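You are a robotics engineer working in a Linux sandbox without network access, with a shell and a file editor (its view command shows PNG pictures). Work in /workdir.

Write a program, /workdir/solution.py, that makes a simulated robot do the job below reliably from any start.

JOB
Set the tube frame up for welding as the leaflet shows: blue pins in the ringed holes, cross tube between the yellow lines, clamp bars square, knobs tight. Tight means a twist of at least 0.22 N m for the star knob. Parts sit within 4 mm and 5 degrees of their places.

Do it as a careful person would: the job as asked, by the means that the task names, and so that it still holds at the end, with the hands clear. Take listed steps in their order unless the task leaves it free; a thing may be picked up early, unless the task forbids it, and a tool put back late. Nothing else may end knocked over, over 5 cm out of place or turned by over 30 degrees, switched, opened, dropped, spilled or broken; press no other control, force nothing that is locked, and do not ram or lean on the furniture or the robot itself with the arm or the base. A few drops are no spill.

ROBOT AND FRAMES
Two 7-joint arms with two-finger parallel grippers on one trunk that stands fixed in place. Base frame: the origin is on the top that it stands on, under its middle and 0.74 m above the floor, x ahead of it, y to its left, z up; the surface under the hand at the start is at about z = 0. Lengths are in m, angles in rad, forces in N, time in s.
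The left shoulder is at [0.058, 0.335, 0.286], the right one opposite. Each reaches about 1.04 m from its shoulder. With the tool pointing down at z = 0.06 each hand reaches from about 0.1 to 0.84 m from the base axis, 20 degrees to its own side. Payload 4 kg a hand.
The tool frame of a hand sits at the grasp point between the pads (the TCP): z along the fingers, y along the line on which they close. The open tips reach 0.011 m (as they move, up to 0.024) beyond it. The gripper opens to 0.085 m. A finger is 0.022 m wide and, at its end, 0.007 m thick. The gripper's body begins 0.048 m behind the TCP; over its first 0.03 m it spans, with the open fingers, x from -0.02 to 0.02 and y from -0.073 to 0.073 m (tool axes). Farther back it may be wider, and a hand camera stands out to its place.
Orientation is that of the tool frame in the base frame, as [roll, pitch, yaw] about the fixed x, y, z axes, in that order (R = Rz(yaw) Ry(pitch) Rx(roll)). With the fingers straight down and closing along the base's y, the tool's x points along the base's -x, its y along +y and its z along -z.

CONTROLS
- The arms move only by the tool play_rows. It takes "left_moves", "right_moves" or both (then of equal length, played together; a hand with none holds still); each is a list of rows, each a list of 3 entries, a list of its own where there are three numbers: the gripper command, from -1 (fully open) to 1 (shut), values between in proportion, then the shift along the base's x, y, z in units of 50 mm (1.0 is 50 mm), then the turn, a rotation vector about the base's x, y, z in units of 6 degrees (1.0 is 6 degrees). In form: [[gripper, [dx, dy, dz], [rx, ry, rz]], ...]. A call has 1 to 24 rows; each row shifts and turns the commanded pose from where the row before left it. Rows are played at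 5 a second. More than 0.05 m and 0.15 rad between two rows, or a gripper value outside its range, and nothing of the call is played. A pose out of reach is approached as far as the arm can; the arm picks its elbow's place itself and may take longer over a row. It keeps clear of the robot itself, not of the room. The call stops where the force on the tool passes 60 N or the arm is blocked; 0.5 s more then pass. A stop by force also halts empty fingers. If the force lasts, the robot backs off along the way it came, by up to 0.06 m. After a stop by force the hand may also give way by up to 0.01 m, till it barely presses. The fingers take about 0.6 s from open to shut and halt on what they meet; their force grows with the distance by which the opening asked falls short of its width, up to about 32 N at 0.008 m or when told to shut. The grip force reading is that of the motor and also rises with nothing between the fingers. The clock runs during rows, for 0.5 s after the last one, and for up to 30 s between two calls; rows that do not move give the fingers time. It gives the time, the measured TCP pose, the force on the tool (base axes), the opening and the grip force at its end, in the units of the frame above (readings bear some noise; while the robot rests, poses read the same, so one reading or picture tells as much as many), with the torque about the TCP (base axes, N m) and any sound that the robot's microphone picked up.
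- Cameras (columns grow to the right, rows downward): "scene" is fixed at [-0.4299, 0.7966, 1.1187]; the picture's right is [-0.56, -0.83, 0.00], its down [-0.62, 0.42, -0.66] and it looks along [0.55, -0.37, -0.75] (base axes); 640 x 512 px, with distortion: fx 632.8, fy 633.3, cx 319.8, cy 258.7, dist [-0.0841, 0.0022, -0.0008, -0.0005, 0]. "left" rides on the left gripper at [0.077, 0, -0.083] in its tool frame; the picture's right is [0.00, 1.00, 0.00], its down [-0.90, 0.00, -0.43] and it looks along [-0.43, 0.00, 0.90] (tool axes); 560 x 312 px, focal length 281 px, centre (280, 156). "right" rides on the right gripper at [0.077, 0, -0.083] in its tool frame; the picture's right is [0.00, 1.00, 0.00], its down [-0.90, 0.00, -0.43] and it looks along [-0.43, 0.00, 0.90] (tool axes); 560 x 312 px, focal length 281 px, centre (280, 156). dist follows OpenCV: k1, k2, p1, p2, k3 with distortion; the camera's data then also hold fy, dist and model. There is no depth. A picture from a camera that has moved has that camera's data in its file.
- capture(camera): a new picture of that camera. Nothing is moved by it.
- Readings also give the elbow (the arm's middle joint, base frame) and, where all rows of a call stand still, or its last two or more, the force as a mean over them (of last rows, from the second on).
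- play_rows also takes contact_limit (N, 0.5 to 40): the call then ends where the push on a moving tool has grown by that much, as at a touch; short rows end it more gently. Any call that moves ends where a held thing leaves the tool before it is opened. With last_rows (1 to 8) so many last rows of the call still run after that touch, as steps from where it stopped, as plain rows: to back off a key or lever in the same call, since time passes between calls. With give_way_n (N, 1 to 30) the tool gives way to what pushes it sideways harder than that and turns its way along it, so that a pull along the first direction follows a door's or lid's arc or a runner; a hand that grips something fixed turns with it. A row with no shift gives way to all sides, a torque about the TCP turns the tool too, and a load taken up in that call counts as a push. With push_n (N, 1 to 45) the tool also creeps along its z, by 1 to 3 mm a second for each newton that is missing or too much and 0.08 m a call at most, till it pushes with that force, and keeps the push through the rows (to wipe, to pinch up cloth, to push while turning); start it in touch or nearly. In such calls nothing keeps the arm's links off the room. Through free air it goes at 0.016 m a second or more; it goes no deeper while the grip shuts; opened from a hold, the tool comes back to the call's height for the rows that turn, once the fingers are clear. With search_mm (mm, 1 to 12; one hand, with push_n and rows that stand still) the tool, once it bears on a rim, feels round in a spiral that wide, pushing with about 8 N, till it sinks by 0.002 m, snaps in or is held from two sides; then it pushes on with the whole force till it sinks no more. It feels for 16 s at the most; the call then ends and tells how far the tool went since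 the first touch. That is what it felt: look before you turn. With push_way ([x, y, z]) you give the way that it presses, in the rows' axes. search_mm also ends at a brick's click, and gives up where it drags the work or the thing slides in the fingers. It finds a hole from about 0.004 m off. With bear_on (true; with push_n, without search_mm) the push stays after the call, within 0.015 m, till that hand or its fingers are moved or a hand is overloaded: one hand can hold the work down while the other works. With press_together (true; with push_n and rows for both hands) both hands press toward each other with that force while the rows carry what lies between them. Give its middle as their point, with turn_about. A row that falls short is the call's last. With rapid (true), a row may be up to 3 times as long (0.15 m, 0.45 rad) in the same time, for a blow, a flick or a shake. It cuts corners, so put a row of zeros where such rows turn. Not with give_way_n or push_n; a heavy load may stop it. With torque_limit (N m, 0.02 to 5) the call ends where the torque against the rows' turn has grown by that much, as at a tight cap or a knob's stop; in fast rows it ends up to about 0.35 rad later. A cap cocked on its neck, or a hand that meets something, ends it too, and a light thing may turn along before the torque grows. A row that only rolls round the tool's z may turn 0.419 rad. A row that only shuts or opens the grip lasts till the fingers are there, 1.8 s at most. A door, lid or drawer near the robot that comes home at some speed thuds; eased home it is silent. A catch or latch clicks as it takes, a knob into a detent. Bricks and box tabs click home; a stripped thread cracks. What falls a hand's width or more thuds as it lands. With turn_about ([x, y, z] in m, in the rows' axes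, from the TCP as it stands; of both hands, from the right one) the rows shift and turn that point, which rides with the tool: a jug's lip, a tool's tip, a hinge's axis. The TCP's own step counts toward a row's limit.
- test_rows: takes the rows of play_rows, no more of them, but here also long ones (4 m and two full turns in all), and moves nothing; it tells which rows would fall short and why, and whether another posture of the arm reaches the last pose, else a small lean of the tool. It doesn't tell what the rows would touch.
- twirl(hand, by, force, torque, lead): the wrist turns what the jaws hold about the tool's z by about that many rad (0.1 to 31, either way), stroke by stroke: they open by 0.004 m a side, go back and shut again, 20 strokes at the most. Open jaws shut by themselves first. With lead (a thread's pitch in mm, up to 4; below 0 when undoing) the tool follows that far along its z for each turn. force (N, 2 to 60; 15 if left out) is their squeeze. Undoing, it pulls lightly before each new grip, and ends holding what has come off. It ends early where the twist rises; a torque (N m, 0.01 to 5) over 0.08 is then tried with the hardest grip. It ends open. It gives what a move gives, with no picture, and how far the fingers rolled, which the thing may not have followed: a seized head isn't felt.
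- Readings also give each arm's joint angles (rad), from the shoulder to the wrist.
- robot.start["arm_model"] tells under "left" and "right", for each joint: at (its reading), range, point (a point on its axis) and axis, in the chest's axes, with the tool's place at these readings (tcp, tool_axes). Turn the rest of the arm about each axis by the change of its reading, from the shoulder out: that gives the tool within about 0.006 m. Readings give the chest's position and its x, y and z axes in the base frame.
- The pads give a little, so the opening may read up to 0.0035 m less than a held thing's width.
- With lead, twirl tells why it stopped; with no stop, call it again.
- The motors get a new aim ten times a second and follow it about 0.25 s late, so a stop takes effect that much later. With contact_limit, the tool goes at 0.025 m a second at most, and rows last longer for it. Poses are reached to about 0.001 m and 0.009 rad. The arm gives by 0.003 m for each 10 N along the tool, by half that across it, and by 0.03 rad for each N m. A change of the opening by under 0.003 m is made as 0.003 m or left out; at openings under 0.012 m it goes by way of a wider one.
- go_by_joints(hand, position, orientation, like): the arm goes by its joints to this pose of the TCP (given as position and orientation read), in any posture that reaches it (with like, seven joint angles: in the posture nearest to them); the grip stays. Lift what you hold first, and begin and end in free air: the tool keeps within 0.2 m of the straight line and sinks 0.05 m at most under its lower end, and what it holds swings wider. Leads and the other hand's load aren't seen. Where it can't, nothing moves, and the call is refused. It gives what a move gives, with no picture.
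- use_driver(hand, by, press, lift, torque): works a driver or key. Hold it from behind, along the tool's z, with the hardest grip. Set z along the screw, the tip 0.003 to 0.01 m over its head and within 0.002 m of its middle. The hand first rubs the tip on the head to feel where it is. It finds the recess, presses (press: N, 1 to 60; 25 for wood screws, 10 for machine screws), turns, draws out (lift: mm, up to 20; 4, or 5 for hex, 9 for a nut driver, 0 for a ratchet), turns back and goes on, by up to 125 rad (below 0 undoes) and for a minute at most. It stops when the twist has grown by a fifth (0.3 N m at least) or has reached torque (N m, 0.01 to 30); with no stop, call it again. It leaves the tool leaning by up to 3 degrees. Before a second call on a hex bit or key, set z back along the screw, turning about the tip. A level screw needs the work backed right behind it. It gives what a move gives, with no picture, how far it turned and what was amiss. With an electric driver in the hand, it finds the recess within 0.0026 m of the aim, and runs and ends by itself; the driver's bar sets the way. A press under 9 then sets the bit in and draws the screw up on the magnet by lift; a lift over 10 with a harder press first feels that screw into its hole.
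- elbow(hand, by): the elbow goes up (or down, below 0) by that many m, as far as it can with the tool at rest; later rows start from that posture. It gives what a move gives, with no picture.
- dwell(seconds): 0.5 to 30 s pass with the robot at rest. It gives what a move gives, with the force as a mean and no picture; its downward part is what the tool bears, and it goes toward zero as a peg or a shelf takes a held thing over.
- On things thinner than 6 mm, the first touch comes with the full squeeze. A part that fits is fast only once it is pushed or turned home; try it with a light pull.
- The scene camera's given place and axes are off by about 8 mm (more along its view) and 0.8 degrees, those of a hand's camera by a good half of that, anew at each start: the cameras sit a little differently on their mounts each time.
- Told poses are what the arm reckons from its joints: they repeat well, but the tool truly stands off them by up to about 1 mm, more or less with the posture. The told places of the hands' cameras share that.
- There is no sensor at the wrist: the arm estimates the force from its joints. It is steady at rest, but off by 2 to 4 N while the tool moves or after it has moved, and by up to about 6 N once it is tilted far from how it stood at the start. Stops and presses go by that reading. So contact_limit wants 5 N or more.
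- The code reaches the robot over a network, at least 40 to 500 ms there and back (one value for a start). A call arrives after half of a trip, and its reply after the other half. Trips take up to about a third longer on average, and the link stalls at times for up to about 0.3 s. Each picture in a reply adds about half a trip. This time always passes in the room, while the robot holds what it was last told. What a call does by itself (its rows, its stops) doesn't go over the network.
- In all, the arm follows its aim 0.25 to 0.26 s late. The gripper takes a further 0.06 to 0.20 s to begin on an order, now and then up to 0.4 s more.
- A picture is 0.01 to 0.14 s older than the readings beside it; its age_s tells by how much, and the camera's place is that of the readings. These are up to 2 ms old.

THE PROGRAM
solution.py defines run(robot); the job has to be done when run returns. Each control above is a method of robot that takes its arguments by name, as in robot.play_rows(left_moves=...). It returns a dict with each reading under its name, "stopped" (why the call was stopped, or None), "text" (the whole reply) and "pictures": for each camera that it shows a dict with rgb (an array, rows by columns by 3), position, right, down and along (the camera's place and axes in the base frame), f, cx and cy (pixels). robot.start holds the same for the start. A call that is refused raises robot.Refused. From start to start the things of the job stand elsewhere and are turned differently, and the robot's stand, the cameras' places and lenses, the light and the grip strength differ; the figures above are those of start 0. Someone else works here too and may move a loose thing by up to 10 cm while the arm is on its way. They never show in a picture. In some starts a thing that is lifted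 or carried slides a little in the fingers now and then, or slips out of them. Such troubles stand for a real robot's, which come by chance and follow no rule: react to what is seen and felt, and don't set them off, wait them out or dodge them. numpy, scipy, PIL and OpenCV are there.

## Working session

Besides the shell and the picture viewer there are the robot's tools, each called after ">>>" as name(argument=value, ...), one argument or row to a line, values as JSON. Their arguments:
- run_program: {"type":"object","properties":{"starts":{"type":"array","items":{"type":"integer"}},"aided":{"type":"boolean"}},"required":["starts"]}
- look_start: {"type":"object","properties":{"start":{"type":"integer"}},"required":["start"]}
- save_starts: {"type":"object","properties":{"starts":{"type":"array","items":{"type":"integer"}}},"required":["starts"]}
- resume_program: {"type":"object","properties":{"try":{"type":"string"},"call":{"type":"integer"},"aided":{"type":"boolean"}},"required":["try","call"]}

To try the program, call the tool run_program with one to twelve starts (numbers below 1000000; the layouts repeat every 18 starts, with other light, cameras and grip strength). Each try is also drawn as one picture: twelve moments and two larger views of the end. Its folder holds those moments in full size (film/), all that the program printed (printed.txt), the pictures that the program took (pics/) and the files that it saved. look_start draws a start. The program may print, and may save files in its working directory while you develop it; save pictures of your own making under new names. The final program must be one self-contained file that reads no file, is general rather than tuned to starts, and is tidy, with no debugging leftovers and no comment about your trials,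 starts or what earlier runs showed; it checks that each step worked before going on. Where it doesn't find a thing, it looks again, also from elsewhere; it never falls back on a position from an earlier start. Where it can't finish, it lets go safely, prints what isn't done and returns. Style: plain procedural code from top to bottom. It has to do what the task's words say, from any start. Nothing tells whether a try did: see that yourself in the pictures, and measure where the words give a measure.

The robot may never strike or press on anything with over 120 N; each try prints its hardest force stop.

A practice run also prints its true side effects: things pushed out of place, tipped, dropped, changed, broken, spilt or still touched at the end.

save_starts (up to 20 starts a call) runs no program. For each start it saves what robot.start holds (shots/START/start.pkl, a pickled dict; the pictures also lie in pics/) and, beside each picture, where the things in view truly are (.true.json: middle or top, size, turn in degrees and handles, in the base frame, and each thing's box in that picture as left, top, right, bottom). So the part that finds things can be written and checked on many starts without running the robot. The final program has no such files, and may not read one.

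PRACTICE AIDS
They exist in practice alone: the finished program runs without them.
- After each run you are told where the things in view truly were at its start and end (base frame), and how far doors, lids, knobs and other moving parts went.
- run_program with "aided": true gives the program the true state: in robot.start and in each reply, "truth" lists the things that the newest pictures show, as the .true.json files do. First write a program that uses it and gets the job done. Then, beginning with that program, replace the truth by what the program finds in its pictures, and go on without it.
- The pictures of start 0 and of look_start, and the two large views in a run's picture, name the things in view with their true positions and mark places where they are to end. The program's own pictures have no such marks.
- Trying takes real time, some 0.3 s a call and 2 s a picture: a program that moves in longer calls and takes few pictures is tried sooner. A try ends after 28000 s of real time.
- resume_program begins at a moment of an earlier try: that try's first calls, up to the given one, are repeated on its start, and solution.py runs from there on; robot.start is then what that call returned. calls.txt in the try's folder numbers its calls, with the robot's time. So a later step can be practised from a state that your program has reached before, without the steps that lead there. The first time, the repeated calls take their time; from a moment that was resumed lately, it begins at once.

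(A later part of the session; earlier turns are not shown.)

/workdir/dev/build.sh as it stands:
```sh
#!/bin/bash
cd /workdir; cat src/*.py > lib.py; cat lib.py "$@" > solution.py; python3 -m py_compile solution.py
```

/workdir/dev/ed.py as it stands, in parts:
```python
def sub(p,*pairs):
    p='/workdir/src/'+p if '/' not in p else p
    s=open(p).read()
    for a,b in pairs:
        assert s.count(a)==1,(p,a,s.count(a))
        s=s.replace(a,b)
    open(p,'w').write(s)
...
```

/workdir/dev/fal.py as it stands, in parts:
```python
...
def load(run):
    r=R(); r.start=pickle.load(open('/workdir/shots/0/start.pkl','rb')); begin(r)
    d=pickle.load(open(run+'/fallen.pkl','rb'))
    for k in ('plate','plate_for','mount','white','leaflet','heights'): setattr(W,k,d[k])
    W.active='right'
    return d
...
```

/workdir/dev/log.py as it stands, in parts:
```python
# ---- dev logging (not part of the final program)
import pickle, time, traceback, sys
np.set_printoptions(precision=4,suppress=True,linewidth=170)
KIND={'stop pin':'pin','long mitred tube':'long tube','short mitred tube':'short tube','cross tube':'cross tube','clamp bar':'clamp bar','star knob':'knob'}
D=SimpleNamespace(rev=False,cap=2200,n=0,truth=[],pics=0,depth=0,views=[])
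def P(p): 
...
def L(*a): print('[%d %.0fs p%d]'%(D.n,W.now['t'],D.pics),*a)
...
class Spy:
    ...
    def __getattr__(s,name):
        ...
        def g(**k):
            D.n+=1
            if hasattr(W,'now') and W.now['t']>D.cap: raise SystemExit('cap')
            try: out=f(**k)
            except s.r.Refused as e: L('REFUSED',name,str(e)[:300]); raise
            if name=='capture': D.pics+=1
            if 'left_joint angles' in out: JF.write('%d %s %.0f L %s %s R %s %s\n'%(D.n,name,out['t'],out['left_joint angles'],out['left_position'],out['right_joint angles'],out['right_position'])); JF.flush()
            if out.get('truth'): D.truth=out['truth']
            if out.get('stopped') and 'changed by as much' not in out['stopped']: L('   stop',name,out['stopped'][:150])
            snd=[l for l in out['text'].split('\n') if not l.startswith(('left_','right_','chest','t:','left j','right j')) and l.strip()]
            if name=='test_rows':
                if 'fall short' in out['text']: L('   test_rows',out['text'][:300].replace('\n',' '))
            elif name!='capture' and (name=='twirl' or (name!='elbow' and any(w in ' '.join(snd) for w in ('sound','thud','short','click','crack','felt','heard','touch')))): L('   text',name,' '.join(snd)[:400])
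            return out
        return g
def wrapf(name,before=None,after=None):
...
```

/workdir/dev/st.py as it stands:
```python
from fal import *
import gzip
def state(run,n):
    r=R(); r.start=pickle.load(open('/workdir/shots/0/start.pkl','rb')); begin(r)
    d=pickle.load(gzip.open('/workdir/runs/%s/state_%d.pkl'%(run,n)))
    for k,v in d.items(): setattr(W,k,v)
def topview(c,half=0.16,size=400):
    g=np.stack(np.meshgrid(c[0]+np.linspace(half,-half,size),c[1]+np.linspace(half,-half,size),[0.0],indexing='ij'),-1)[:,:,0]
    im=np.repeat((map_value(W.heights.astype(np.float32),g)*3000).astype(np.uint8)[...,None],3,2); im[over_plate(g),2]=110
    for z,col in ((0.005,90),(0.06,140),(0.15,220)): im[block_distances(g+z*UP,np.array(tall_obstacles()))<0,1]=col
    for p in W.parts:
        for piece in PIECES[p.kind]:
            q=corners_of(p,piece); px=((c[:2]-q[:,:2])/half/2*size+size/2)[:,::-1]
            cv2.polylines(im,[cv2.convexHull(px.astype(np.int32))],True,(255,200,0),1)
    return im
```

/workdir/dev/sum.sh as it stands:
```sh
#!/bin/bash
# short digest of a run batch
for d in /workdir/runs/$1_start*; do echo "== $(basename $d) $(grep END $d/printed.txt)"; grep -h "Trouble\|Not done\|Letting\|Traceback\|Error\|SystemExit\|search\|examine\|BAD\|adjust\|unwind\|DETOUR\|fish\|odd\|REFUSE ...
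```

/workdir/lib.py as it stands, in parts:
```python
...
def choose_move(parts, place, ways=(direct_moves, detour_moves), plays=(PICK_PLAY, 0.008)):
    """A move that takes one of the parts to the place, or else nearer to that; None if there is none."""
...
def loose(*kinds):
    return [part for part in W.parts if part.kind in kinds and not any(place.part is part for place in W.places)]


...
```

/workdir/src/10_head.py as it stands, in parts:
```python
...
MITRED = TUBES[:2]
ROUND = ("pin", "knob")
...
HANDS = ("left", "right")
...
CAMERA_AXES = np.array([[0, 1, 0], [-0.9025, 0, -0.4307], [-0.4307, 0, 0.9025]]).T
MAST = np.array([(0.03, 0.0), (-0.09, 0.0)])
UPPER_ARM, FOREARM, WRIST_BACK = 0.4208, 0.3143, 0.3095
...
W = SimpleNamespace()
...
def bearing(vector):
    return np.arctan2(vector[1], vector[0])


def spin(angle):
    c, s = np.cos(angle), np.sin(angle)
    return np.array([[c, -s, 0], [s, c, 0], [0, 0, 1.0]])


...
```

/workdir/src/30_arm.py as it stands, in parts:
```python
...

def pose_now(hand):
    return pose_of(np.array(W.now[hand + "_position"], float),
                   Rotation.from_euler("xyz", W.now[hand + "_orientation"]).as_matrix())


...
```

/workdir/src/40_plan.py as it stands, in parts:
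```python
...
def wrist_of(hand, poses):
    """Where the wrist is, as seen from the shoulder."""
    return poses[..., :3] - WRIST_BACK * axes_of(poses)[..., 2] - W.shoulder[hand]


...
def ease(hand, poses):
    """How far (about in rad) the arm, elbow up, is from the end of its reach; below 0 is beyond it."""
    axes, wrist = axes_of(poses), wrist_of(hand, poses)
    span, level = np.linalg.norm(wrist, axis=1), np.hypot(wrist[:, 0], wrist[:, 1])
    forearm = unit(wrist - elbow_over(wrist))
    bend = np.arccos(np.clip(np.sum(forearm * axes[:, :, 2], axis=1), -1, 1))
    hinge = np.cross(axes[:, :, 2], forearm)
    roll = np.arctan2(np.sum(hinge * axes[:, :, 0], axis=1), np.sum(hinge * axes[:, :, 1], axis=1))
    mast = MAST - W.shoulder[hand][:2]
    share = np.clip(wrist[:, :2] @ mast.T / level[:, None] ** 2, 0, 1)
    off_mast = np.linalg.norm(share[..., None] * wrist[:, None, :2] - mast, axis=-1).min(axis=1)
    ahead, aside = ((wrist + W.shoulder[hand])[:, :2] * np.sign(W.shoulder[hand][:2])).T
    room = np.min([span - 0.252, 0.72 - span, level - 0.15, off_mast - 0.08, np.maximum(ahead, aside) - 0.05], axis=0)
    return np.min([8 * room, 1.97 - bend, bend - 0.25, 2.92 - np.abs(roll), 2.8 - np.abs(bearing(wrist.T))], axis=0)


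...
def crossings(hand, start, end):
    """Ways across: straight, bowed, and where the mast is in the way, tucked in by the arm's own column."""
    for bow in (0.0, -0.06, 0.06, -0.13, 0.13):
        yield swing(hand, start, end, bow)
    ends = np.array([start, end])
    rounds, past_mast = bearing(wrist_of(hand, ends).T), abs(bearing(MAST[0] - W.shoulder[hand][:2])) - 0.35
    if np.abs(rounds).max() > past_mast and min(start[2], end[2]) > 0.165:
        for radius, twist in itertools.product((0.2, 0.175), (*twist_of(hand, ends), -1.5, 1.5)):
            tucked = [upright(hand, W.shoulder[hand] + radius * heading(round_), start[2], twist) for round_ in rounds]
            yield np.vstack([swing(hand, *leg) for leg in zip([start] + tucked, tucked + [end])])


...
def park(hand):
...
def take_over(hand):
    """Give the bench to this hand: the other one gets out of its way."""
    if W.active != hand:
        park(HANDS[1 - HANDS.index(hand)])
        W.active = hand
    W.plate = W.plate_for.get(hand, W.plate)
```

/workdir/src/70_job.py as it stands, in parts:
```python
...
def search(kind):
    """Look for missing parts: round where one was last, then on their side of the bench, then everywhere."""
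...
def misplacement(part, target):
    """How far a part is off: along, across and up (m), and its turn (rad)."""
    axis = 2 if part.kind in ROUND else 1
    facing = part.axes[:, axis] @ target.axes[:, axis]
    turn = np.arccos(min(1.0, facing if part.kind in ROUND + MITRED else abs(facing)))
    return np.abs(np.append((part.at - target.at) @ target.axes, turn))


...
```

View /workdir/view/a.png

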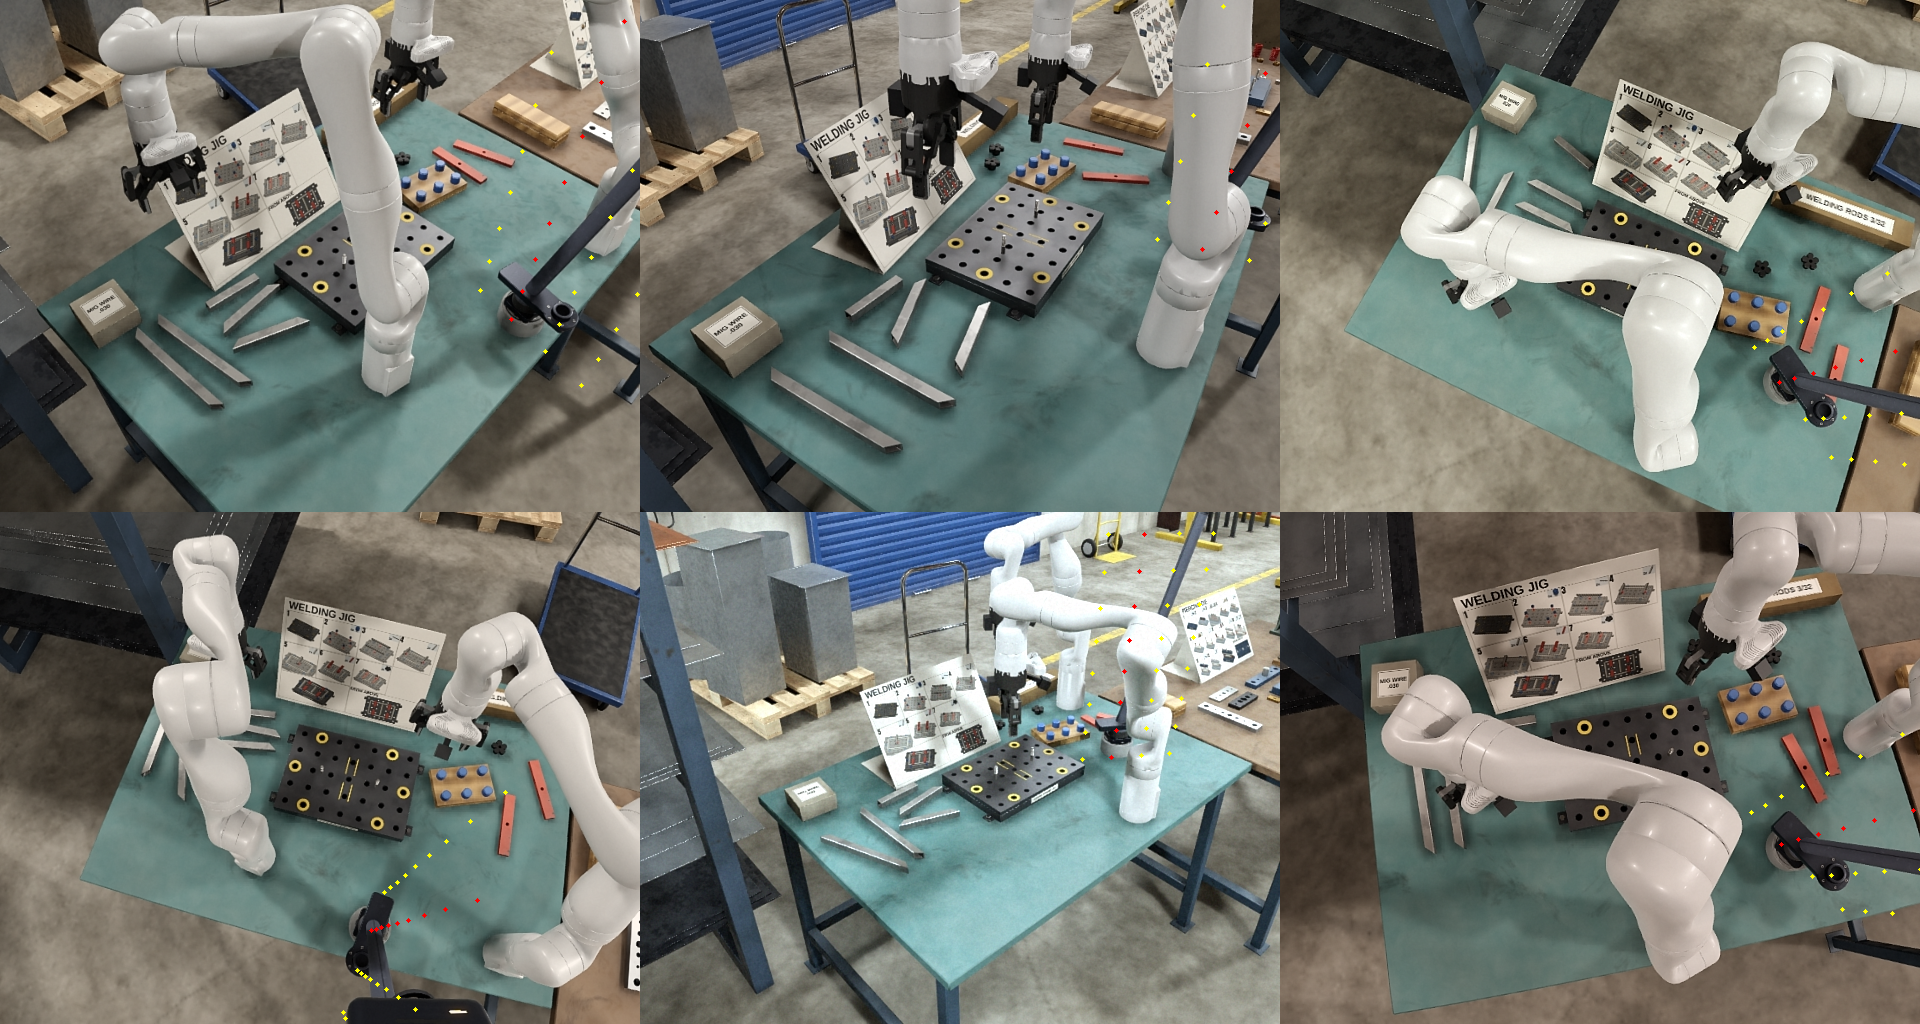

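```bash
cd /workdir && sed -n '/^41[4-9] /p;/^42[0-9] /p' runs/031_start110/joints.txt | cut -c1-120; cat > dev/m2.py <<'E'
import glob,re,pickle,numpy as np,ast
from scipy.spatial.transform import Rotation as R
M=pickle.load(open('/workdir/shots/0/start.pkl','rb'))['arm_model']
def fk(h,q):
    m=M[h]; P=np.array(m['point']+[m['tcp']]); A=np.array(m['axis'])
    for k in range(7):
        r=R.from_rotvec(A[k]*(q[k]-m['at'][k])).as_matrix(); P[k+1:]=P[k]+(P[k+1:]-P[k])@r.T; A[k+1:]=A[k+1:]@r.T
    return P+[0,0,.286],A
if __name__=='__main__':
  post=np.array([(-0.19*(z-.12),0,z) for z in np.arange(.12,1,.01)])
  for f in sorted(glob.glob('/workdir/runs/0[1-3]*/joints.txt')):
    if int(f.split('/')[-2][:3])<16: continue
    best=(9,);bm=(9,);sw=(0,)
    for l in open(f):
        g=re.match(r'(\d+) \w+ \d+ L (\[.*?\]) (\[.*?\]) R (\[.*?\]) (\[.*?\])',l)
        for h,q,o in (('left',g[2],-.33),('right',g[4],.33)):
            q=ast.literal_eval(q); P,A=fk(h,q)
            best=min(best,(round(np.linalg.norm(P[5]-[.06,o,.286]),3),int(g[1]),h,q[2]))
            arm=np.vstack([np.linspace(P[a],P[b],15) for a,b in ((1,3),(3,5),(5,6))])
            bm=min(bm,(round(np.linalg.norm(arm[:,None]-post,axis=2).min(),3),int(g[1]),h,q[2]))
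            if int(g[1])>10: sw=max(sw,(abs(q[2]),int(g[1]),h))
    print(f.split('/')[-2],int(f.split('/')[-2][9:])%18,'sh',*best,'| post',*bm,'| sw',*sw)
E
python dev/m2.py
```

```text
415 play_rows 556 L [0.497, 0.126, -0.065, 2.044, 0.068, 0.773, -0.215] [0.382, 0.1426, 0.2229] R [-0.429, 0.321, 0.539,
417 play_rows 560 L [1.265, 0.991, -0.3, 1.063, 0.059, 1.464, -0.518] [0.1004, -0.1883, 0.0983] R [-0.429, 0.321, 0.539,
420 play_rows 562 L [1.265, 1.07, -0.288, 1.101, 0.07, 1.349, -0.506] [0.1009, -0.1876, 0.0388] R [-0.429, 0.321, 0.539,
421 play_rows 563 L [1.276, 1.07, -0.284, 1.094, 0.073, 1.36, -0.515] [0.0998, -0.1874, 0.0398] R [-0.429, 0.321, 0.539,
422 play_rows 564 L [1.269, 1.07, -0.286, 1.098, 0.072, 1.354, -0.51] [0.1007, -0.1876, 0.0393] R [-0.429, 0.321, 0.539,
423 play_rows 566 L [1.271, 1.087, -0.284, 1.1, 0.073, 1.335, -0.506] [0.1008, -0.1878, 0.0274] R [-0.429, 0.321, 0.539,
424 play_rows 567 L [1.271, 1.086, -0.284, 1.1, 0.073, 1.337, -0.508] [0.1007, -0.1877, 0.0286] R [-0.429, 0.321, 0.539,
425 play_rows 569 L [1.269, 0.988, -0.295, 1.068, 0.058, 1.463, -0.52] [0.1003, -0.1873, 0.0988] R [-0.429, 0.321, 0.539
427 play_rows 573 L [0.414, 0.777, -0.173, 1.297, 0.283, 1.456, 0.321] [0.4894, 0.1547, 0.1539] R [-0.429, 0.321, 0.539,
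016_start36 0 sh 0.241 152 right -0.297 | post 0.182 24 right 0.737 | sw 0.941 128 left
016_start37 1 sh 0.254 383 left -0.365 | post 0.216 489 right 0.721 | sw 0.941 46 right
016_start38 2 sh 0.119 478 left 0.318 | post 0.096 508 right -0.188 | sw 1.223 586 left
016_start39 3 sh 0.249 149 right -0.314 | post 0.189 24 right 0.712 | sw 0.962 64 left
016_start40 4 sh 0.15 544 left 0.253 | post 0.075 469 right 0.014 | sw 1.52 50 right
016_start41 5 sh 0.163 442 left 0.197 | post 0.175 439 left 0.202 | sw 1.127 528 left
016_start42 6 sh 0.142 513 left 0.148 | post 0.099 435 right -0.305 | sw 1.189 497 left
016_start43 7 sh 0.15 534 left -0.026 | post 0.1 420 right -0.257 | sw 1.23 521 left
016_start44 8 sh 0.232 209 left 0.346 | post 0.079 443 right -0.093 | sw 1.197 597 left
016_start45 9 sh 0.231 436 left -0.415 | post 0.176 85 left 0.78 | sw 0.897 166 right
017_start46 10 sh 0.181 443 left -0.382 | post 0.13 898 left 0.927 | sw 1.031 865 right
017_start47 11 sh 0.199 671 left -0.084 | post 0.137 1122 left -1.171 | sw 1.286 546 right
017_start48 12 sh 0.198 790 left -0.34 | post 0.121 522 left 0.665 | sw 0.972 408 right
017_start49 13 sh 0.209 879 right -0.154 | post 0.159 817 left -0.258 | sw 1.162 767 left
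017_start50 14 sh 0.218 174 right -0.293 | post 0.134 914 right -0.974 | sw 1.395 752 right
017_start51 15 sh 0.206 263 right 0.403 | post 0.159 263 right 0.403 | sw 1.005 581 left
017_start52 16 sh 0.214 213 right -0.024 | post 0.201 24 right 0.705 | sw 1.127 489 left
017_start53 17 sh 0.257 218 right -0.021 | post 0.129 784 left 1.005 | sw 1.031 330 left
017_start54 0 sh 0.187 995 right 0.689 | post 0.106 632 left -1.129 | sw 1.129 632 left
017_start55 1 sh 0.233 376 left -0.218 | post 0.192 371 left 0.3 | sw 0.972 46 right
019_start56 2 sh 0.118 139 left -0.323 | post 0.125 242 right -0.243 | sw 0.948 81 left
019_start57 3 sh 0.29 12 right -0.068 | post 0.189 28 right 0.721 | sw 0.991 72 left
019_start58 4 sh 0.148 142 left 0.166 | post 0.075 195 right 0.204 | sw 2.805 58 right
019_start59 5 sh 0.164 156 left 0.077 | post 0.173 144 left 0.119 | sw 1.136 55 right
019_start60 6 sh 0.145 135 left 0.22 | post 0.111 162 right -0.623 | sw 1.07 233 right
019_start61 7 sh 0.147 115 left 0.401 | post 0.061 280 right -0.407 | sw 1.007 359 right
019_start62 8 sh 0.156 123 left -0.086 | post 0.079 165 right -0.117 | sw 2.431 412 right
019_start63 9 sh 0.232 137 left 0.127 | post 0.2 25 right 0.789 | sw 0.841 69 left
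019_start64 10 sh 0.403 12 right -0.075 | post 0.226 25 right 0.826 | sw 0.965 182 right
019_start65 11 sh 0.237 172 left -0.368 | post 0.192 25 right 0.728 | sw 0.998 213 left
020_start66 12 sh 0.171 301 left 0.353 | post 0.082 308 left 0.915 | sw 1.093 411 left
020_start67 13 sh 0.271 521 left -0.073 | post 0.131 868 right -0.899 | sw 1.117 1598 right
020_start68 14 sh 0.218 250 right -0.133 | post 0.114 170 right 0.773 | sw 0.939 154 right
020_start69 15 sh 0.215 456 left -0.058 | post 0.164 553 right -0.171 | sw 1.012 725 left
020_start70 16 sh 0.214 230 right -0.37 | post 0.176 670 right -0.229 | sw 1.045 355 left
020_start71 17 sh 0.194 205 right -0.398 | post 0.129 136 left 1.176 | sw 1.398 329 right
020_start72 0 sh 0.209 789 right 0.557 | post 0.102 758 right 0.805 | sw 0.953 689 right
020_start73 1 sh 0.164 165 right 0.326 | post 0.118 171 right 0.775 | sw 1.136 413 right
021_start73 1 sh 0.26 28 left 0.148 | post 0.22 28 left 0.148 | sw 0.866 63 right
022_start72 0 sh 0.256 91 right 0.325 | post 0.088 116 left -0.197 | sw 1.087 169 left
023_start68 14 sh 0.308 173 left 0.283 | post 0.073 207 left -0.105 | sw 1.21 49 left
024_start67 13 sh 0.273 28 right -0.171 | post 0.189 28 right -0.171 | sw 0.574 23 right
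025_start74 2 sh 0.121 543 left -1.653 | post 0.094 580 right -0.106 | sw 1.653 543 left
025_start75 3 sh 0.248 184 right -0.284 | post 0.195 24 right 0.693 | sw 1.098 244 right
025_start76 4 sh 0.149 685 left -0.258 | post 0.056 849 left -0.239 | sw 1.552 53 right
025_start77 5 sh 0.164 548 left -0.246 | post 0.151 1007 right 0.89 | sw 1.213 1065 left
025_start78 6 sh 0.178 515 right 0.25 | post 0.145 479 right 0.677 | sw 1.101 466 right
025_start79 7 sh 0.226 187 left -0.176 | post 0.163 330 left 0.394 | sw 0.993 379 left
025_start80 8 sh 0.151 1065 right 0.243 | post 0.082 632 right -0.766 | sw 1.222 564 right
025_start81 9 sh 0.211 255 right 0.119 | post 0.128 1876 right -0.405 | sw 1.148 1195 right
025_start82 10 sh 0.193 1229 left -0.206 | post 0.139 1252 left 0.829 | sw 1.038 994 right
025_start83 11 sh 0.173 775 right 0.271 | post 0.127 556 right 0.696 | sw 1.051 472 right
028_start81 9 sh 0.229 158 right -0.323 | post 0.149 183 right 0.66 | sw 1.103 172 right
029_start82 10 sh 0.358 259 left -0.71 | post 0.222 126 right -0.864 | sw 1.059 97 right
031_start110 2 sh 0.119 423 left -0.284 | post 0.093 455 right -0.38 | sw 1.227 531 left
031_start90 0 sh 0.244 191 right -0.279 | post 0.183 350 right 0.269 | sw 1.077 657 left
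```

```bash
cd /workdir && cat runs/*/printed.txt | grep -o "(row [0-9]*: [^;]*;\|blocked ([^)]*)\|fall short.\{0,120\}" | sed 's/[0-9.]\+/N/g' | sort | uniq -c | sort -rn | head -30; python - <<'E'
import re
s=open('/workdir/dev/log.py').read()
s=s.replace("            if out.get('truth'): D.truth=out['truth']\n","            if out.get('truth'): D.truth=out['truth']\n            for key in out:\n                if 'leant' in key or (('hardest' in key or 'bump' in key or 'struck' in key or 'knock' in key) and D.__dict__.get(key)!=out[key]): D.__dict__[key]=out[key]; L('   LEAN',key,out[key],out.get('left_joint angles'),out.get('right_joint angles'))\n                k0=re.sub(r'[-0-9.]+','N',key)\n                if k0 not in D.keys: D.keys.add(k0); KF.write('%d %s: %s\\n'%(D.n,key,str(out[key])[:80].replace('\\n',' '))); KF.flush()\n")
s=s.replace("import pickle, time,","import re, pickle, time,").replace("D=SimpleNamespace(rev=False,","KF=open('keys.txt','w')\nD=SimpleNamespace(keys=set(),rev=False,")
open('/workdir/dev/log.py','w').write(s)
E
sed -i 's/REFUSED\\|/REFUSED\\|LEAN\\|/' dev/sum.sh; cat dev/ed.py dev/fal.py
```

```text
     15 (row N: joint N at its end (N is at the shoulder);
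      3 fall short: row N, N, N, N, N, N (row N: joint N at its end (N is at the shoulder); short by N m and N rad; another pos
      3 fall short: row N, N, N (row N: joint N at its end (N is at the shoulder); short by N m and N rad; another posture of the 
      3 fall short" not in WNrobotNtest_rows(**{hand + "_moves": rows_through(hand, way, N)[:N]})["text"]
      3 blocked (hand on the other arm)
      2 fall short: row N, N, N, N, N, N, N, N, N, N (row N: joint N at its end (N is at the shoulder); short by N m and N
      2 fall short: row N, N, N, N, N, N, N, N, N (row N: joint N, N at its end (N is at the shoulder); short by N m and N ra
      2 fall short: row N, N, N, N, N, N (row N: joint N at its end (N is at the shoulder); short by N m and N rad; another post
      2 fall short: row N, N, N, N, N (row N: joint N at its end (N is at the shoulder); short by N m and N rad; another posture
      2 fall short: row N, N, N (row N: joint N at its end (N is at the shoulder); short by N m and N rad; another posture of the ar
      2 fall short: row N, N, N (row N: joint N at its end (N is at the shoulder); short by N m and N rad; another posture of the
      2 fall short: row N, N (row N: joint N at its end (N is at the shoulder); short by N m and N rad; another posture of the arm
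      1 fall short: row N, N, N, N, N, N, N, N, N, N, N, N, N, N, N (row N: joint N at its end (N is at the shoulder); short by N
      1 fall short: row N, N, N, N, N, N, N, N (row N: joint N at its end (N is at the shoulder); short by N m and N rad; 
      1 fall short: row N, N, N, N, N, N (row N: joint N at its end (N is at the shoulder); short by N m and N rad; another
      1 fall short: row N, N, N, N, N (row N: joint N at its end (N is at the shoulder); short by N m and N rad; another postur
      1 fall short: row N, N, N, N (row N: joint N at its end (N is at the shoulder); short by N m and N rad; another posture of
      1 fall short: row N, N, N, N (row N: joint N at its end (N is at the shoulder); short by N m and N rad; another posture o
      1 fall short: row N, N (row N: joint N at its end (N is at the shoulder); short by N m and N rad; another posture of the ar
      1 fall short: row N, N (row N: joint N at its end (N is at the shoulder); short by N m and N rad; another posture of the 
      1 fall short: row N (row N: the arm would meet the robot's body; short by N m and N rad; no clear posture reaches the last po
      1 fall short: row N (row N: joint N, N at its end (N is at the shoulder); short by N m and N rad; no clear posture reaches the
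      1 fall short: row N (row N: joint N, N at its end (N is at the shoulder); short by N m and N rad; another posture of the arm
      1 fall short: row N (row N: joint N at its end (N is at the shoulder); short by N m and N rad; no clear posture reaches the las
      1 fall short: row N (row N: joint N at its end (N is at the shoulder); short by N m and N rad; no clear posture reaches the l
      1 fall short: row N (row N: joint N at its end (N is at the shoulder); short by N m and N rad; no clear posture reaches the 
      1 fall short': 'row N (row N: joint N, N at its end (N is at the shoulder); short by N m and N rad; no clear posture reaches t
      1 fall short': 'row N (row N: joint N, N at its end (N is at the shoulder); short by N m and N rad; another posture of the a
      1 fall short': 'row N (row N: joint N at its end (N is at the shoulder); short by N m and N rad; no clear posture reaches the l
      1 fall short': 'row N (row N: joint N at its end (N is at the shoulder); short by N m and N rad; no clear posture reaches the
def sub(p,*pairs):
    p='/workdir/src/'+p if '/' not in p else p
    s=open(p).read()
    for a,b in pairs:
        assert s.count(a)==1,(p,a,s.count(a))
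        s=s.replace(a,b)
    open(p,'w').write(s)
def cut(p,start,end,new):
    p='/workdir/src/'+p if '/' not in p else p
    s=open(p).read(); assert s.count(start)==1,(start,s.count(start)); i=s.index(start); j=s.index(end,i+len(start)) if end else len(s)
    open(p,'w').write(s[:i]+new+s[j:])
import sys; sys.path.insert(0,'/workdir'); sys.path.insert(0,'/workdir/dev')
import pickle,glob,time
from lib import *
import lib
np.set_printoptions(precision=4,suppress=True,linewidth=170)
KIND={'stop pin':'pin','long mitred tube':'long tube','short mitred tube':'short tube','cross tube':'cross tube','clamp bar':'clamp bar','star knob':'knob'}
class R: pass
def load(run):
    r=R(); r.start=pickle.load(open('/workdir/shots/0/start.pkl','rb')); begin(r)
    d=pickle.load(open(run+'/fallen.pkl','rb'))
    for k in ('plate','plate_for','mount','white','leaflet','heights'): setattr(W,k,d[k])
    W.active='right'
    return d
def view(j):
    j=dict(j); j['rgb']=cv2.imdecode(j['png'],1); return make_view(j,j['hand'],j['gap'])
RUNS=sorted(f[:-11] for f in glob.glob('/workdir/runs/*/fallen.pkl'))
def crop(v,at,parts=(),half=0.035,size=130):
    im=v.rgb[...,::-1].copy(); c=project(v,np.array(at)); h=half*v.f/np.linalg.norm(at-v.at); s=size/2/h
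    M=np.array([[s,0,size/2-s*c[0]],[0,s,size/2-s*c[1]]]); im=cv2.warpAffine(im,M,(size,size),flags=cv2.INTER_CUBIC)
    for p in parts:
        _,px,_,_,sh=outline(p,v,[])
        for q,k in zip(px@M[:,:2].T+M[:,2],sh): cv2.circle(im,tuple(np.round(q).astype(int)),0,(0,255,255) if k else (255,0,255),-1)
    return im
def sheet(ims,cols,name='a'):
    while len(ims)%cols: ims.append(ims[0]*0)
    cv2.imwrite('/workdir/view/%s.png'%name,np.vstack([np.hstack(ims[k:k+cols]) for k in range(0,len(ims),cols)]))
def text(im,s): cv2.putText(im,s,(2,11),0,0.38,(255,255,255),1); return im
```

```bash
cd /workdir && cat > dev/m3.py <<'E'
from st import *
import sys
state('031_start110',int(sys.argv[1]))
rng=np.random.default_rng(0)
bars=loose('clamp bar'); print([b.at for b in bars])
pl=[p for p in W.places if p.kind=='clamp bar']
b=min(bars,key=lambda b:np.linalg.norm(b.at-[.082,-.159,0])); at0,ax0=b.at.copy(),b.axes.copy()
for k in range(12):
    d=rng.normal(size=3)*[.008,.008,.12]*(k>0); b.at=at0+d*[1,1,0]; b.axes=spin(d[2])@ax0
    for p in pl:
        W.refused={h:[] for h in HANDS}
        m=choose_move([b],p)
        print(np.round(d,3),None if m is None else (m.hand,round(m.cost,2),m.pick,m.place is not None,round(np.linalg.norm(wrist_of(m.hand,m.pick)+W.shoulder[m.hand]-W.shoulder['right']),3)))
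E
ls runs/031_start110 | grep state | tr '\n' ' '; cd dev; python - <<'E'
from ed import *
sub('10_head.py',("MAST = np.array([(0.03, 0.0), (-0.09, 0.0)])","MAST = np.array([(-0.01, 0.0), (-0.09, 0.0)])"))
sub('40_plan.py',("""    room = np.min([span - 0.252, 0.72 - span, level - 0.15, off_mast - 0.08, np.maximum(ahead, aside) - 0.05], axis=0)
""","""    off_other = np.linalg.norm(wrist + W.shoulder[hand] - W.shoulder[other_hand(hand)], axis=1)
    room = np.min([span - 0.252, 0.72 - span, level - 0.15, off_mast - 0.08, off_other - 0.14,
                   np.maximum(ahead, aside) - 0.05], axis=0)
"""),("        park(HANDS[1 - HANDS.index(hand)])","        park(other_hand(hand))"),
("abs(bearing(MAST[0] - W.shoulder[hand][:2])) - 0.35","abs(bearing(MAST[0] - W.shoulder[hand][:2])) - 0.45"))
sub('30_arm.py',("def pose_now(hand):","def other_hand(hand):\n    return HANDS[1 - HANDS.index(hand)]\n\n\ndef pose_now(hand):"))
E
./build.sh; time python m3.py 414
```

```text
state_112.pkl state_133.pkl state_152.pkl state_178.pkl state_204.pkl state_227.pkl state_260.pkl state_287.pkl state_305.pkl state_326.pkl state_355.pkl state_377.pkl state_406.pkl state_414.pkl state_436.pkl state_470.pkl state_479.pkl state_510.pkl state_90.pkl [array([ 0.0817, -0.1599,  0.005 ]), array([-0.0599, -0.1073,  0.005 ])]
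[ 0. -0.  0.] ('left', np.float64(0.97), array([ 0.0958, -0.1805,  0.0254, -0.9727,  0.    ,  0.    ]), True, np.float64(0.161))
[ 0. -0.  0.] ('left', np.float64(0.99), array([ 0.0958, -0.1805,  0.0254,  2.1689, -0.    , -0.    ]), True, np.float64(0.161))
[ 0.001 -0.004  0.043] ('left', np.float64(0.95), array([ 0.0975, -0.1842,  0.0254, -0.9293,  0.    ,  0.    ]), True, np.float64(0.158))
[ 0.001 -0.004  0.043] ('left', np.float64(0.97), array([ 0.0975, -0.1842,  0.0254,  2.2122, -0.    , -0.    ]), True, np.float64(0.158))
[ 0.01   0.008 -0.084] ('left', np.float64(0.79), array([ 0.1044, -0.1741,  0.0254,  2.0844, -0.    , -0.    ]), True, np.float64(0.17))
[ 0.01   0.008 -0.084] ('left', np.float64(0.78), array([ 0.1044, -0.1741,  0.0254,  2.0844, -0.    , -0.    ]), True, np.float64(0.17))
[-0.01  -0.005  0.005] ('left', np.float64(1.12), array([ 0.0858, -0.1854,  0.0254, -0.9678,  0.    ,  0.    ]), True, np.float64(0.155))
[-0.01  -0.005  0.005] ('left', np.float64(1.32), array([ 0.0858, -0.1854,  0.0254,  2.1738, -0.    , -0.    ]), True, np.float64(0.155))
[-0.019 -0.002 -0.15 ] None
[-0.019 -0.002 -0.15 ] None
[-0.006 -0.004 -0.038] ('left', np.float64(1.08), array([ 0.0891, -0.1854,  0.0254, -1.0107,  0.    ,  0.    ]), True, np.float64(0.156))
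[-0.006 -0.004 -0.038] ('left', np.float64(1.27), array([ 0.0891, -0.1854,  0.0254,  2.1309, -0.    , -0.    ]), True, np.float64(0.156))
[ 0.003  0.008 -0.015] ('left', np.float64(0.88), array([ 0.0987, -0.1724,  0.0254,  2.1534, -0.    , -0.    ]), True, np.float64(0.17))
[ 0.003  0.008 -0.015] ('left', np.float64(0.87), array([ 0.0987, -0.1724,  0.0254,  2.1534, -0.    , -0.    ]), True, np.float64(0.17))
[ 0.011 -0.005  0.042] ('left', np.float64(0.77), array([ 0.1076, -0.1852,  0.0254,  2.211 , -0.    , -0.    ]), True, np.float64(0.16))
[ 0.011 -0.005  0.042] ('left', np.float64(0.75), array([ 0.1076, -0.1852,  0.0254,  2.211 , -0.    , -0.    ]), True, np.float64(0.16))
[ 0.007  0.001 -0.089] ('left', np.float64(0.87), array([ 0.0889, -0.1591,  0.0254,  2.0796, -0.    , -0.    ]), True, np.float64(0.18))
[ 0.007  0.001 -0.089] ('left', np.float64(0.93), array([ 0.1011, -0.1809,  0.0254,  2.0796, -0.    , -0.    ]), True, np.float64(0.162))
[-0.007 -0.004  0.026] ('left', np.float64(1.07), array([ 0.0889, -0.1838,  0.0254, -0.9463,  0.    ,  0.    ]), True, np.float64(0.157))
[-0.007 -0.004  0.026] ('left', np.float64(1.19), array([ 0.0622, -0.1467,  0.0272,  2.1953,  0.2   , -0.    ]), True, np.float64(0.146))
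[-0.008 -0.002 -0.019] ('left', np.float64(1.1), array([ 0.0873, -0.1825,  0.0254, -0.9918,  0.    ,  0.    ]), True, np.float64(0.158))
[-0.008 -0.002 -0.019] ('left', np.float64(1.19), array([ 0.0623, -0.1442,  0.0272,  2.1497,  0.2   , -0.    ]), True, np.float64(0.146))
[0.004 0.002 0.043] ('left', np.float64(0.86), array([ 0.101 , -0.1782,  0.0254,  2.2115, -0.    , -0.    ]), True, np.float64(0.165))
[0.004 0.002 0.043] ('left', np.float64(0.84), array([ 0.101 , -0.1782,  0.0254,  2.2115, -0.    , -0.    ]), True, np.float64(0.165))
real	0m1.779s
user	0m1.729s
sys	0m0.234s
```

```bash
cd /workdir && cat > solution.py <<'E'
def run(robot):
    print({k:v for k,v in robot.start.items() if any(w in k for w in ('leant','hardest','stops','joint angles','_position'))})
E
grep "^84[5-9] \|^85[0-2] " runs/025_start76/joints.txt | cut -c1-110; grep "^\[84[0-9] \|^\[83[0-9] " runs/025_start76/printed.txt | cut -c1-200; grep "^27[7-9] \|^28[0-3] " runs/019_start61/joints.txt | cut -c1-20,90-190; wc -l runs/025_start76/calls.txt runs/019_start61/calls.txt runs/030_start112/calls.txt
```

```text
847 play_rows 1710 L [1.957, 0.742, -0.044, 2.485, 0.686, 0.747, -0.119] [0.1444, 0.2104, 0.0674] R [-0.515, 0
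848 play_rows 1713 L [1.801, 0.895, -0.239, 2.473, 0.908, 0.768, -0.405] [0.1445, 0.2107, 0.032] R [-0.515, 0.
849 play_rows 1715 L [1.803, 0.895, -0.239, 2.473, 0.906, 0.77, -0.407] [0.1445, 0.2106, 0.0322] R [-0.515, 0.
850 play_rows 1717 L [1.712, 0.641, -0.361, 2.471, 0.703, 0.969, -0.178] [0.1442, 0.2105, 0.1015] R [-0.515, 0
852 play_rows 1722 L [0.824, 0.281, -0.099, 2.142, 0.173, 0.885, 0.452] [0.2552, 0.1335, 0.1503] R [-0.515, 0.
[835 1688s p118]   plainly right [-0.227, -0.047, 0.14, 2.423, 0.019, 0.764, -2.178]
[845 1707s p119]   again knob at [0.1545 0.2162 0.015 ] yaw -95.1 up 0.544 q0.96 s1.00 sure | err [ 3.5  0.2 -0. ] mm tilt 54 yaw 161.0
[849 1715s p119]   picked gap 0.0433 held [0.0042 0.     0.0203]
277 play_rows 412 L  0.3496] R [0.897, 0.642, -0.375, 2.056, 0.274, 0.77, -0.326] [0.1733, -0.0524, 0.0551]
278 play_rows 414 L .3496] R [0.845, 0.489, -0.436, 1.993, 0.192, 0.977, -0.262] [0.1729, -0.0527, 0.1256]
279 play_rows 415 L  0.3496] R [0.82, 0.414, -0.457, 1.939, 0.154, 1.1, -0.227] [0.1736, -0.0524, 0.1655]
280 play_rows 417 L .3496] R [1.443, 0.312, -0.407, 2.166, 0.757, 1.14, -1.255] [0.1731, -0.0524, 0.195]
281 play_rows 418 L  0.3496] R [1.443, 0.312, -0.407, 2.166, 0.757, 1.14, -1.255] [0.1731, -0.0524, 0.1949]
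282 play_rows 420 L  0.3496] R [1.443, 0.312, -0.407, 2.166, 0.757, 1.14, -1.255] [0.1731, -0.0525, 0.1949]
283 play_rows 421 L  0.3496] R [0.684, 0.169, -0.56, 2.107, 0.115, 0.89, -0.175] [0.1735, -0.052, 0.1953]
 1040 runs/025_start76/calls.txt
  416 runs/019_start61/calls.txt
  588 runs/030_start112/calls.txt
 2044 total
```

>>> resume_program(
  try="019_start61",
  call=285,
  aided=true,
)

```text
start 61: the program ran to its end; ended at 426 s after 0 calls; force stops 0; side effects: jig strap0 was dropped, not set down; jig stop1 was dropped, not set down; jig strap1 was dropped, not set down; jig stop0 was dropped, not set down; jig stop3 was dropped, not set down; picture: runs/033_start61/film.png
truly, at the start (base frame, m): stop pin middle [0.17, -0.058, 0.025], turned -131.0 degrees; stop pin middle [0.132, -0.102, 0.025], turned -131.0 degrees; stop pin middle [0.094, -0.146, 0.025], turned -131.0 degrees; stop pin middle [0.216, -0.098, 0.025], turned -131.0 degrees; stop pin middle [0.178, -0.142, 0.025], turned -131.0 degrees; stop pin middle [0.14, -0.185, 0.025], turned -131.0 degrees; long mitred tube middle [0.663, 0.402, 0.01], turned -50.0 degrees; short mitred tube middle [0.562, 0.318, 0.01], turned -165.0 degrees; clamp bar middle [0.02, -0.189, 0.005], turned -132.0 degrees; long mitred tube middle [0.749, 0.425, 0.01], turned -58.0 degrees; short mitred tube middle [0.607, 0.232, 0.01], turned -149.0 degrees; clamp bar middle [-0.074, -0.229, 0.005], turned -167.0 degrees; cross tube middle [0.688, 0.202, 0.01], turned -153.0 degrees; star knob middle [0.298, -0.262, 0.012], turned -132.0 degrees; star knob middle [0.196, -0.313, 0.012], turned -149.0 degrees; leaflet middle [0.524, -0.111, 0.133], turned -133.0 degrees
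truly, at the end (base frame, m): stop pin middle [0.212, -0.072, 0.035], turned -127.0 degrees; stop pin middle [0.125, -0.088, 0.041], turned -141.0 degrees; stop pin middle [0.185, -0.089, 0.035], turned -116.0 degrees; stop pin middle [0.178, -0.14, 0.025], turned -129.0 degrees; stop pin middle [0.14, -0.186, 0.025], turned -133.0 degrees; long mitred tube middle [0.663, 0.402, 0.01], turned -50.0 degrees; short mitred tube middle [0.562, 0.318, 0.01], turned -165.0 degrees; clamp bar middle [0.289, -0.232, 0.005], turned 160.0 degrees; long mitred tube middle [0.749, 0.425, 0.01], turned -58.0 degrees; short mitred tube middle [0.607, 0.232, 0.01], turned -149.0 degrees; clamp bar middle [0.163, -0.164, 0.033], turned -114.0 degrees; cross tube middle [0.688, 0.202, 0.01], turned -153.0 degrees; star knob middle [0.333, -0.231, 0.014], turned 140.0 degrees; star knob middle [0.164, -0.213, 0.019], turned 59.0 degrees; beech pin block middle [0.155, -0.122, 0.011], turned -131.0 degrees; leaflet middle [0.526, -0.112, 0.133], turned -132.0 degrees
{'left_position': [0.2602, 0.7226, 0.3496], 'left_joint angles': [-1.056, 0.312, 0.068, 1.344, -0.023, 1.494, -2.183], 'right_position': [0.2252, -0.0347, 0.357], 'right_joint angles': [0.284, 0.138, -0.688, 1.602, -0.11, 1.473, 1.791]}
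```

>>> resume_program(
  try="025_start76",
  call=855,
  aided=true,
)

```text
start 76: the program ran to its end; ended at 1728 s after 0 calls; force stops 1, the hardest at 66 N; side effects: jig knob1 is still touched; picture: runs/034_start76/film.png
truly, at the start (base frame, m): stop pin middle [0.201, -0.069, 0.025], turned -164.0 degrees; stop pin middle [0.145, -0.086, 0.025], turned -164.0 degrees; stop pin middle [0.089, -0.102, 0.025], turned -164.0 degrees; stop pin middle [0.217, -0.127, 0.025], turned -164.0 degrees; stop pin middle [0.162, -0.143, 0.025], turned -164.0 degrees; stop pin middle [0.106, -0.159, 0.025], turned -164.0 degrees; long mitred tube middle [0.742, 0.316, 0.01], turned -56.0 degrees; short mitred tube middle [0.631, 0.274, 0.01], turned -167.0 degrees; clamp bar middle [0.001, -0.147, 0.005], turned -154.0 degrees; long mitred tube middle [0.806, 0.387, 0.01], turned 144.0 degrees; short mitred tube middle [0.649, 0.188, 0.01], turned -139.0 degrees; clamp bar middle [-0.08, -0.172, 0.005], turned -129.0 degrees; cross tube middle [0.707, 0.148, 0.01], turned -146.0 degrees; star knob middle [0.344, -0.199, 0.012], turned -120.0 degrees; star knob middle [0.187, -0.28, 0.012], turned -161.0 degrees; leaflet middle [0.583, -0.082, 0.133], turned -148.0 degrees
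truly, at the end (base frame, m): stop pin middle [0.498, 0.08, 0.039], turned -131.0 degrees; stop pin middle [0.39, 0.249, 0.039], turned -109.0 degrees; stop pin middle [0.233, 0.029, 0.039], turned -132.0 degrees; stop pin middle [0.486, 0.191, 0.039], turned -109.0 degrees; stop pin middle [0.221, 0.142, 0.039], turned -110.0 degrees; long mitred tube middle [0.403, 0.046, 0.046], turned 33.0 degrees; short mitred tube middle [0.467, 0.18, 0.046], turned 122.0 degrees; clamp bar middle [0.297, 0.07, 0.061], turned -147.0 degrees; long mitred tube middle [0.317, 0.176, 0.046], turned -147.0 degrees; short mitred tube middle [0.252, 0.042, 0.046], turned -57.0 degrees; clamp bar middle [0.423, 0.152, 0.061], turned -147.0 degrees; cross tube middle [0.359, 0.113, 0.046], turned -57.0 degrees; star knob middle [0.422, 0.15, 0.078], turned -90.0 degrees; star knob middle [0.66, 0.157, 0.083], turned -81.0 degrees; leaflet middle [0.583, -0.082, 0.133], turned -148.0 degrees; welding wire pack middle [0.954, 0.146, 0.025], turned -152.0 degrees
{'left_position': [0.654, 0.1657, 0.1006], 'left_joint angles': [0.241, 0.803, 0.051, 1.353, -0.197, 0.831, 0.7], 'right_position': [0.3662, -0.6448, 0.3496], 'right_joint angles': [-0.515, 0.314, 0.417, 1.363, -0.127, 1.496, -2.035], 'stops so far': '1, the hardest at 66 N'}
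```

```bash
cd /workdir/dev && python - <<'E'
from ed import *
sub('10_head.py',("MAST = np.array([(-0.01, 0.0)","MAST = np.array([(-0.025, 0.0)"))
sub('40_plan.py',("W.shoulder[hand][:2])) - 0.45","W.shoulder[hand][:2])) - 0.5"))
sub('70_job.py',("np.arccos(min(1.0, facing if part.kind in ROUND + MITRED else abs(facing)))","np.arccos(np.clip(facing if part.kind in ROUND + MITRED else abs(facing), -1, 1))"))
E
./build.sh; cd ..; python - <<'E'
import glob,re,numpy as np
n={}
for f in sorted(glob.glob('runs/0[1-3]*/printed.txt')):
    if int(f.split('/')[1][:3])<16: continue
    L=open(f).read().split('\n')
    for i,l in enumerate(L):
        g=re.search(r'p(\d+)\]   in hand \[(.*?)\] turn \[(.*?)\] (NOT SEEN)? ?(.*?) at .*err \[(.*?)\] mm tilt (\d+)',l)
        if not g: continue
        mv=next(x for x in L[i::-1] if 'MOVE' in x)
        if 'DETOUR' in mv: continue
        d,t,e=(np.array(g[k].split(),float) for k in (2,3,6)); n[g[5]]=n.get(g[5],0)+1
        if g[5] in('pin','knob'): continue
        if np.linalg.norm(d)>2 or np.linalg.norm(e[:2])>2.2 or int(g[7])>2: print(f.split('/')[1],'p'+g[1],g[5],d,t[1],g[4] or '','err',e,'tilt',g[7],'lean',mv.split('pick [')[1].split(']')[0].split()[4], '|',next((x.split('check ')[1][:32] for x in L[i:i+9] if 'check' in x),''))
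print(n)
E
```

```text
016_start38 p77 clamp bar [ 1.3 -0.1 -0. ] -0.0  err [-0.8  1.2  2.7] tilt 3 lean 0.2 | OK [2.1 1.  0.  9.8] clamp bar a
016_start40 p58 short tube [-0.7  0.1  7.4] 5.0  err [-1.5  1.5 -3.7] tilt 4 lean 0.2 | OK [1.6 0.3 0.  6. ] short tube 
016_start42 p61 clamp bar [ 2.8 -0.   0. ] -0.0  err [ 2.5 -2.8  1.4] tilt 5 lean 0.4 | OK [0.2 1.1 0.  1.7] clamp bar a
017_start46 p42 long tube [-0.  -0.3  6.1] 0.9  err [-0.8  1.5 -1.8] tilt 0 lean 0. | BAD [1.2 0.1 0.1 7.2] long tube 
017_start47 p52 short tube [-2.  -0.1  7.2] 0.9  err [-5.1 -0.9 -2.9] tilt 4 lean 0.4 | OK [ 2.   0.7  0.  15.3] short t
017_start50 p44 long tube [2.1 0.1 0. ] -0.0  err [ 0.5 -2.   1.7] tilt 1 lean 0.2 | BAD [1.3 0.6 0.1 3.1] long tube 
017_start50 p96 clamp bar [0.2 0.2 0. ] 0.0  err [-0.2  0.6 -0.2] tilt 4 lean 0.0326 | OK [0.2 0.1 0.  3.8] clamp bar a
017_start52 p68 long tube [ 0.   0.2 -0. ] 0.0  err [  8.1 -53.5  -0.1] tilt 0 lean -0.2 | BAD [0.5 0.7 0.1 2.2] long tube 
017_start52 p98 cross tube [ 1.4  0.1 -0. ] -0.1  err [ 1.5  0.2 -0.2] tilt 90 lean 0.4 | OK [1.5 1.1 0.  4.4] cross tube 
017_start53 p77 clamp bar [-0.2  0.1  0. ] 0.0  err [-0.4  0.4  0.6] tilt 180 lean 0. | OK [0.1 0.5 0.  4.2] clamp bar a
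020_start66 p109 short tube [1.4 0.1 0. ] -0.0  err [ 2.  -0.6 -0.4] tilt 180 lean 0.2 | OK [0.6 0.3 0.  4.7] short tube 
020_start66 p117 cross tube [ 0.4  0.1 -0. ] -0.1  err [0.8 0.2 0.4] tilt 89 lean 0.2 | OK [0.4 1.5 0.  3.8] cross tube 
020_start67 p58 long tube [-0.3 -0.1 -0. ] 0.0  err [ 0.6 -0.1  3.9] tilt 177 lean 0.2 | OK [0.4 0.7 0.1 1.2] long tube a
020_start70 p114 short tube [-0.4  0.1  0. ] -0.0  err [ 0.7 -0.2 -0. ] tilt 179 lean 0.2 | OK [0.  0.1 0.  0.8] short tube 
020_start70 p122 cross tube [ 0.3  0.2 -0.1] -0.2  err [-0.3  0.6  0.1] tilt 179 lean 0.2 | OK [0.5 0.8 0.  9.2] cross tube 
020_start71 p119 cross tube [ 0.4  0.  -0. ] -0.1  err [1.2 0.3 1. ] tilt 90 lean 0.2 | OK [ 0.   0.2  0.  35.1] cross t
025_start74 p65 short tube [-2.3  0.1  0. ] 0.0  err [-0.5  0.6  1.4] tilt 2 lean 0.2 | OK [0.  0.3 0.  9. ] short tube 
025_start74 p74 cross tube [ 9.3 -0.2  0.3] -10.8  err [-4.6  6.8  3.5] tilt 0 lean -0.4 | BAD [ 5.8  3.8  4.4 68.2] cross 
025_start74 p88 clamp bar [1.5 0.1 4.1] 7.8  err [ 0.1 -0.  -0. ] tilt 8 lean 0.4 | OK [1.  0.1 0.  2.1] clamp bar a
025_start75 p80 short tube [0. 0. 0.] 0.0 NOT SEEN err [-0.1  0.1  0.4] tilt 180 lean 0.4 | OK [0.5 0.3 0.  4.4] short tube 
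025_start76 p57 cross tube [0. 0. 0.] 0.0 NOT SEEN err [-32.6  50.1  -0.2] tilt 1 lean 0.2 | BAD [0.7 0.3 0.7 1.9] cross tube
025_start76 p64 cross tube [0. 0. 0.] 0.0 NOT SEEN err [  1.5  -0.6 -17. ] tilt 15 lean 0.2 | OK [0.  0.5 0.  2.5] cross tube 
025_start76 p79 clamp bar [0. 0. 0.] 0.0 NOT SEEN err [-11.4   2.9  22.4] tilt 29 lean 0.55 | BAD [ 3.   3.   0.  58.9] short 
025_start76 p91 clamp bar [ 0.5  0.  -0. ] -0.1  err [-0.7  1.5  3.9] tilt 3 lean 0.3388 | OK [ 2.1  0.   0.  11.3] clamp b
025_start78 p95 long tube [3.9 0.1 0. ] -0.1  err [2.6 3.2 0.8] tilt 0 lean 0.4 | BAD [3.8 0.3 0.  0.2] long tube 
025_start79 p88 long tube [0.3 0.1 6.3] 5.3  err [-1.  -1.7 -5.8] tilt 0 lean 0.2 | BAD [1.3 0.6 0.1 0.2] long tube 
025_start79 p104 long tube [2.3 0.2 0. ] -0.0  err [ 1.6  0.6 -1.5] tilt 180 lean 0.4 | BAD [1.2 0.8 0.1 2.1] long tube 
025_start79 p117 short tube [0. 0. 0.] 0.0 NOT SEEN err [ 0.6 -1.4 -0.1] tilt 180 lean 0.4 | OK [0.2 0.7 0.  9.3] short tube 
025_start80 p43 long tube [-0.   0.2 -0. ] 0.0  err [-0.6 -2.8 -0.6] tilt 0 lean 0. | BAD [2.4 0.  0.1 6. ] long tube 
025_start80 p57 short tube [ 0.8  0.  -0. ] -0.0  err [ 1.1 -2.   0.4] tilt 1 lean 0. | OK [0.4 0.4 0.  5.4] short tube 
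025_start80 p72 short tube [1.6 0.1 0. ] -0.0  err [ 1.5 -1.6  0.1] tilt 180 lean 0. | OK [1.1 0.7 0.  2.1] short tube 
025_start83 p116 long tube [-0.7  0.1 -0. ] 0.0  err [-0.2  0.7 -0.1] tilt 180 lean 0.2 | BAD [2.  0.9 0.  5. ] long tube 
031_start110 p62 cross tube [ 9.5 -0.2  6.1] -9.9  err [-6.9  9.5 -1.9] tilt 0 lean -0.4 | OK [0.  0.7 0.  5.4] cross tube 
031_start110 p70 clamp bar [2.6 0.4 0. ] -0.0  err [-1.6  2.5  4.4] tilt 6 lean 0.2 | OK [1.7 0.  0.  1. ] clamp bar a
{'pin': 245, 'long tube': 71, 'short tube': 70, 'cross tube': 37, 'clamp bar': 47, 'knob': 39}
```

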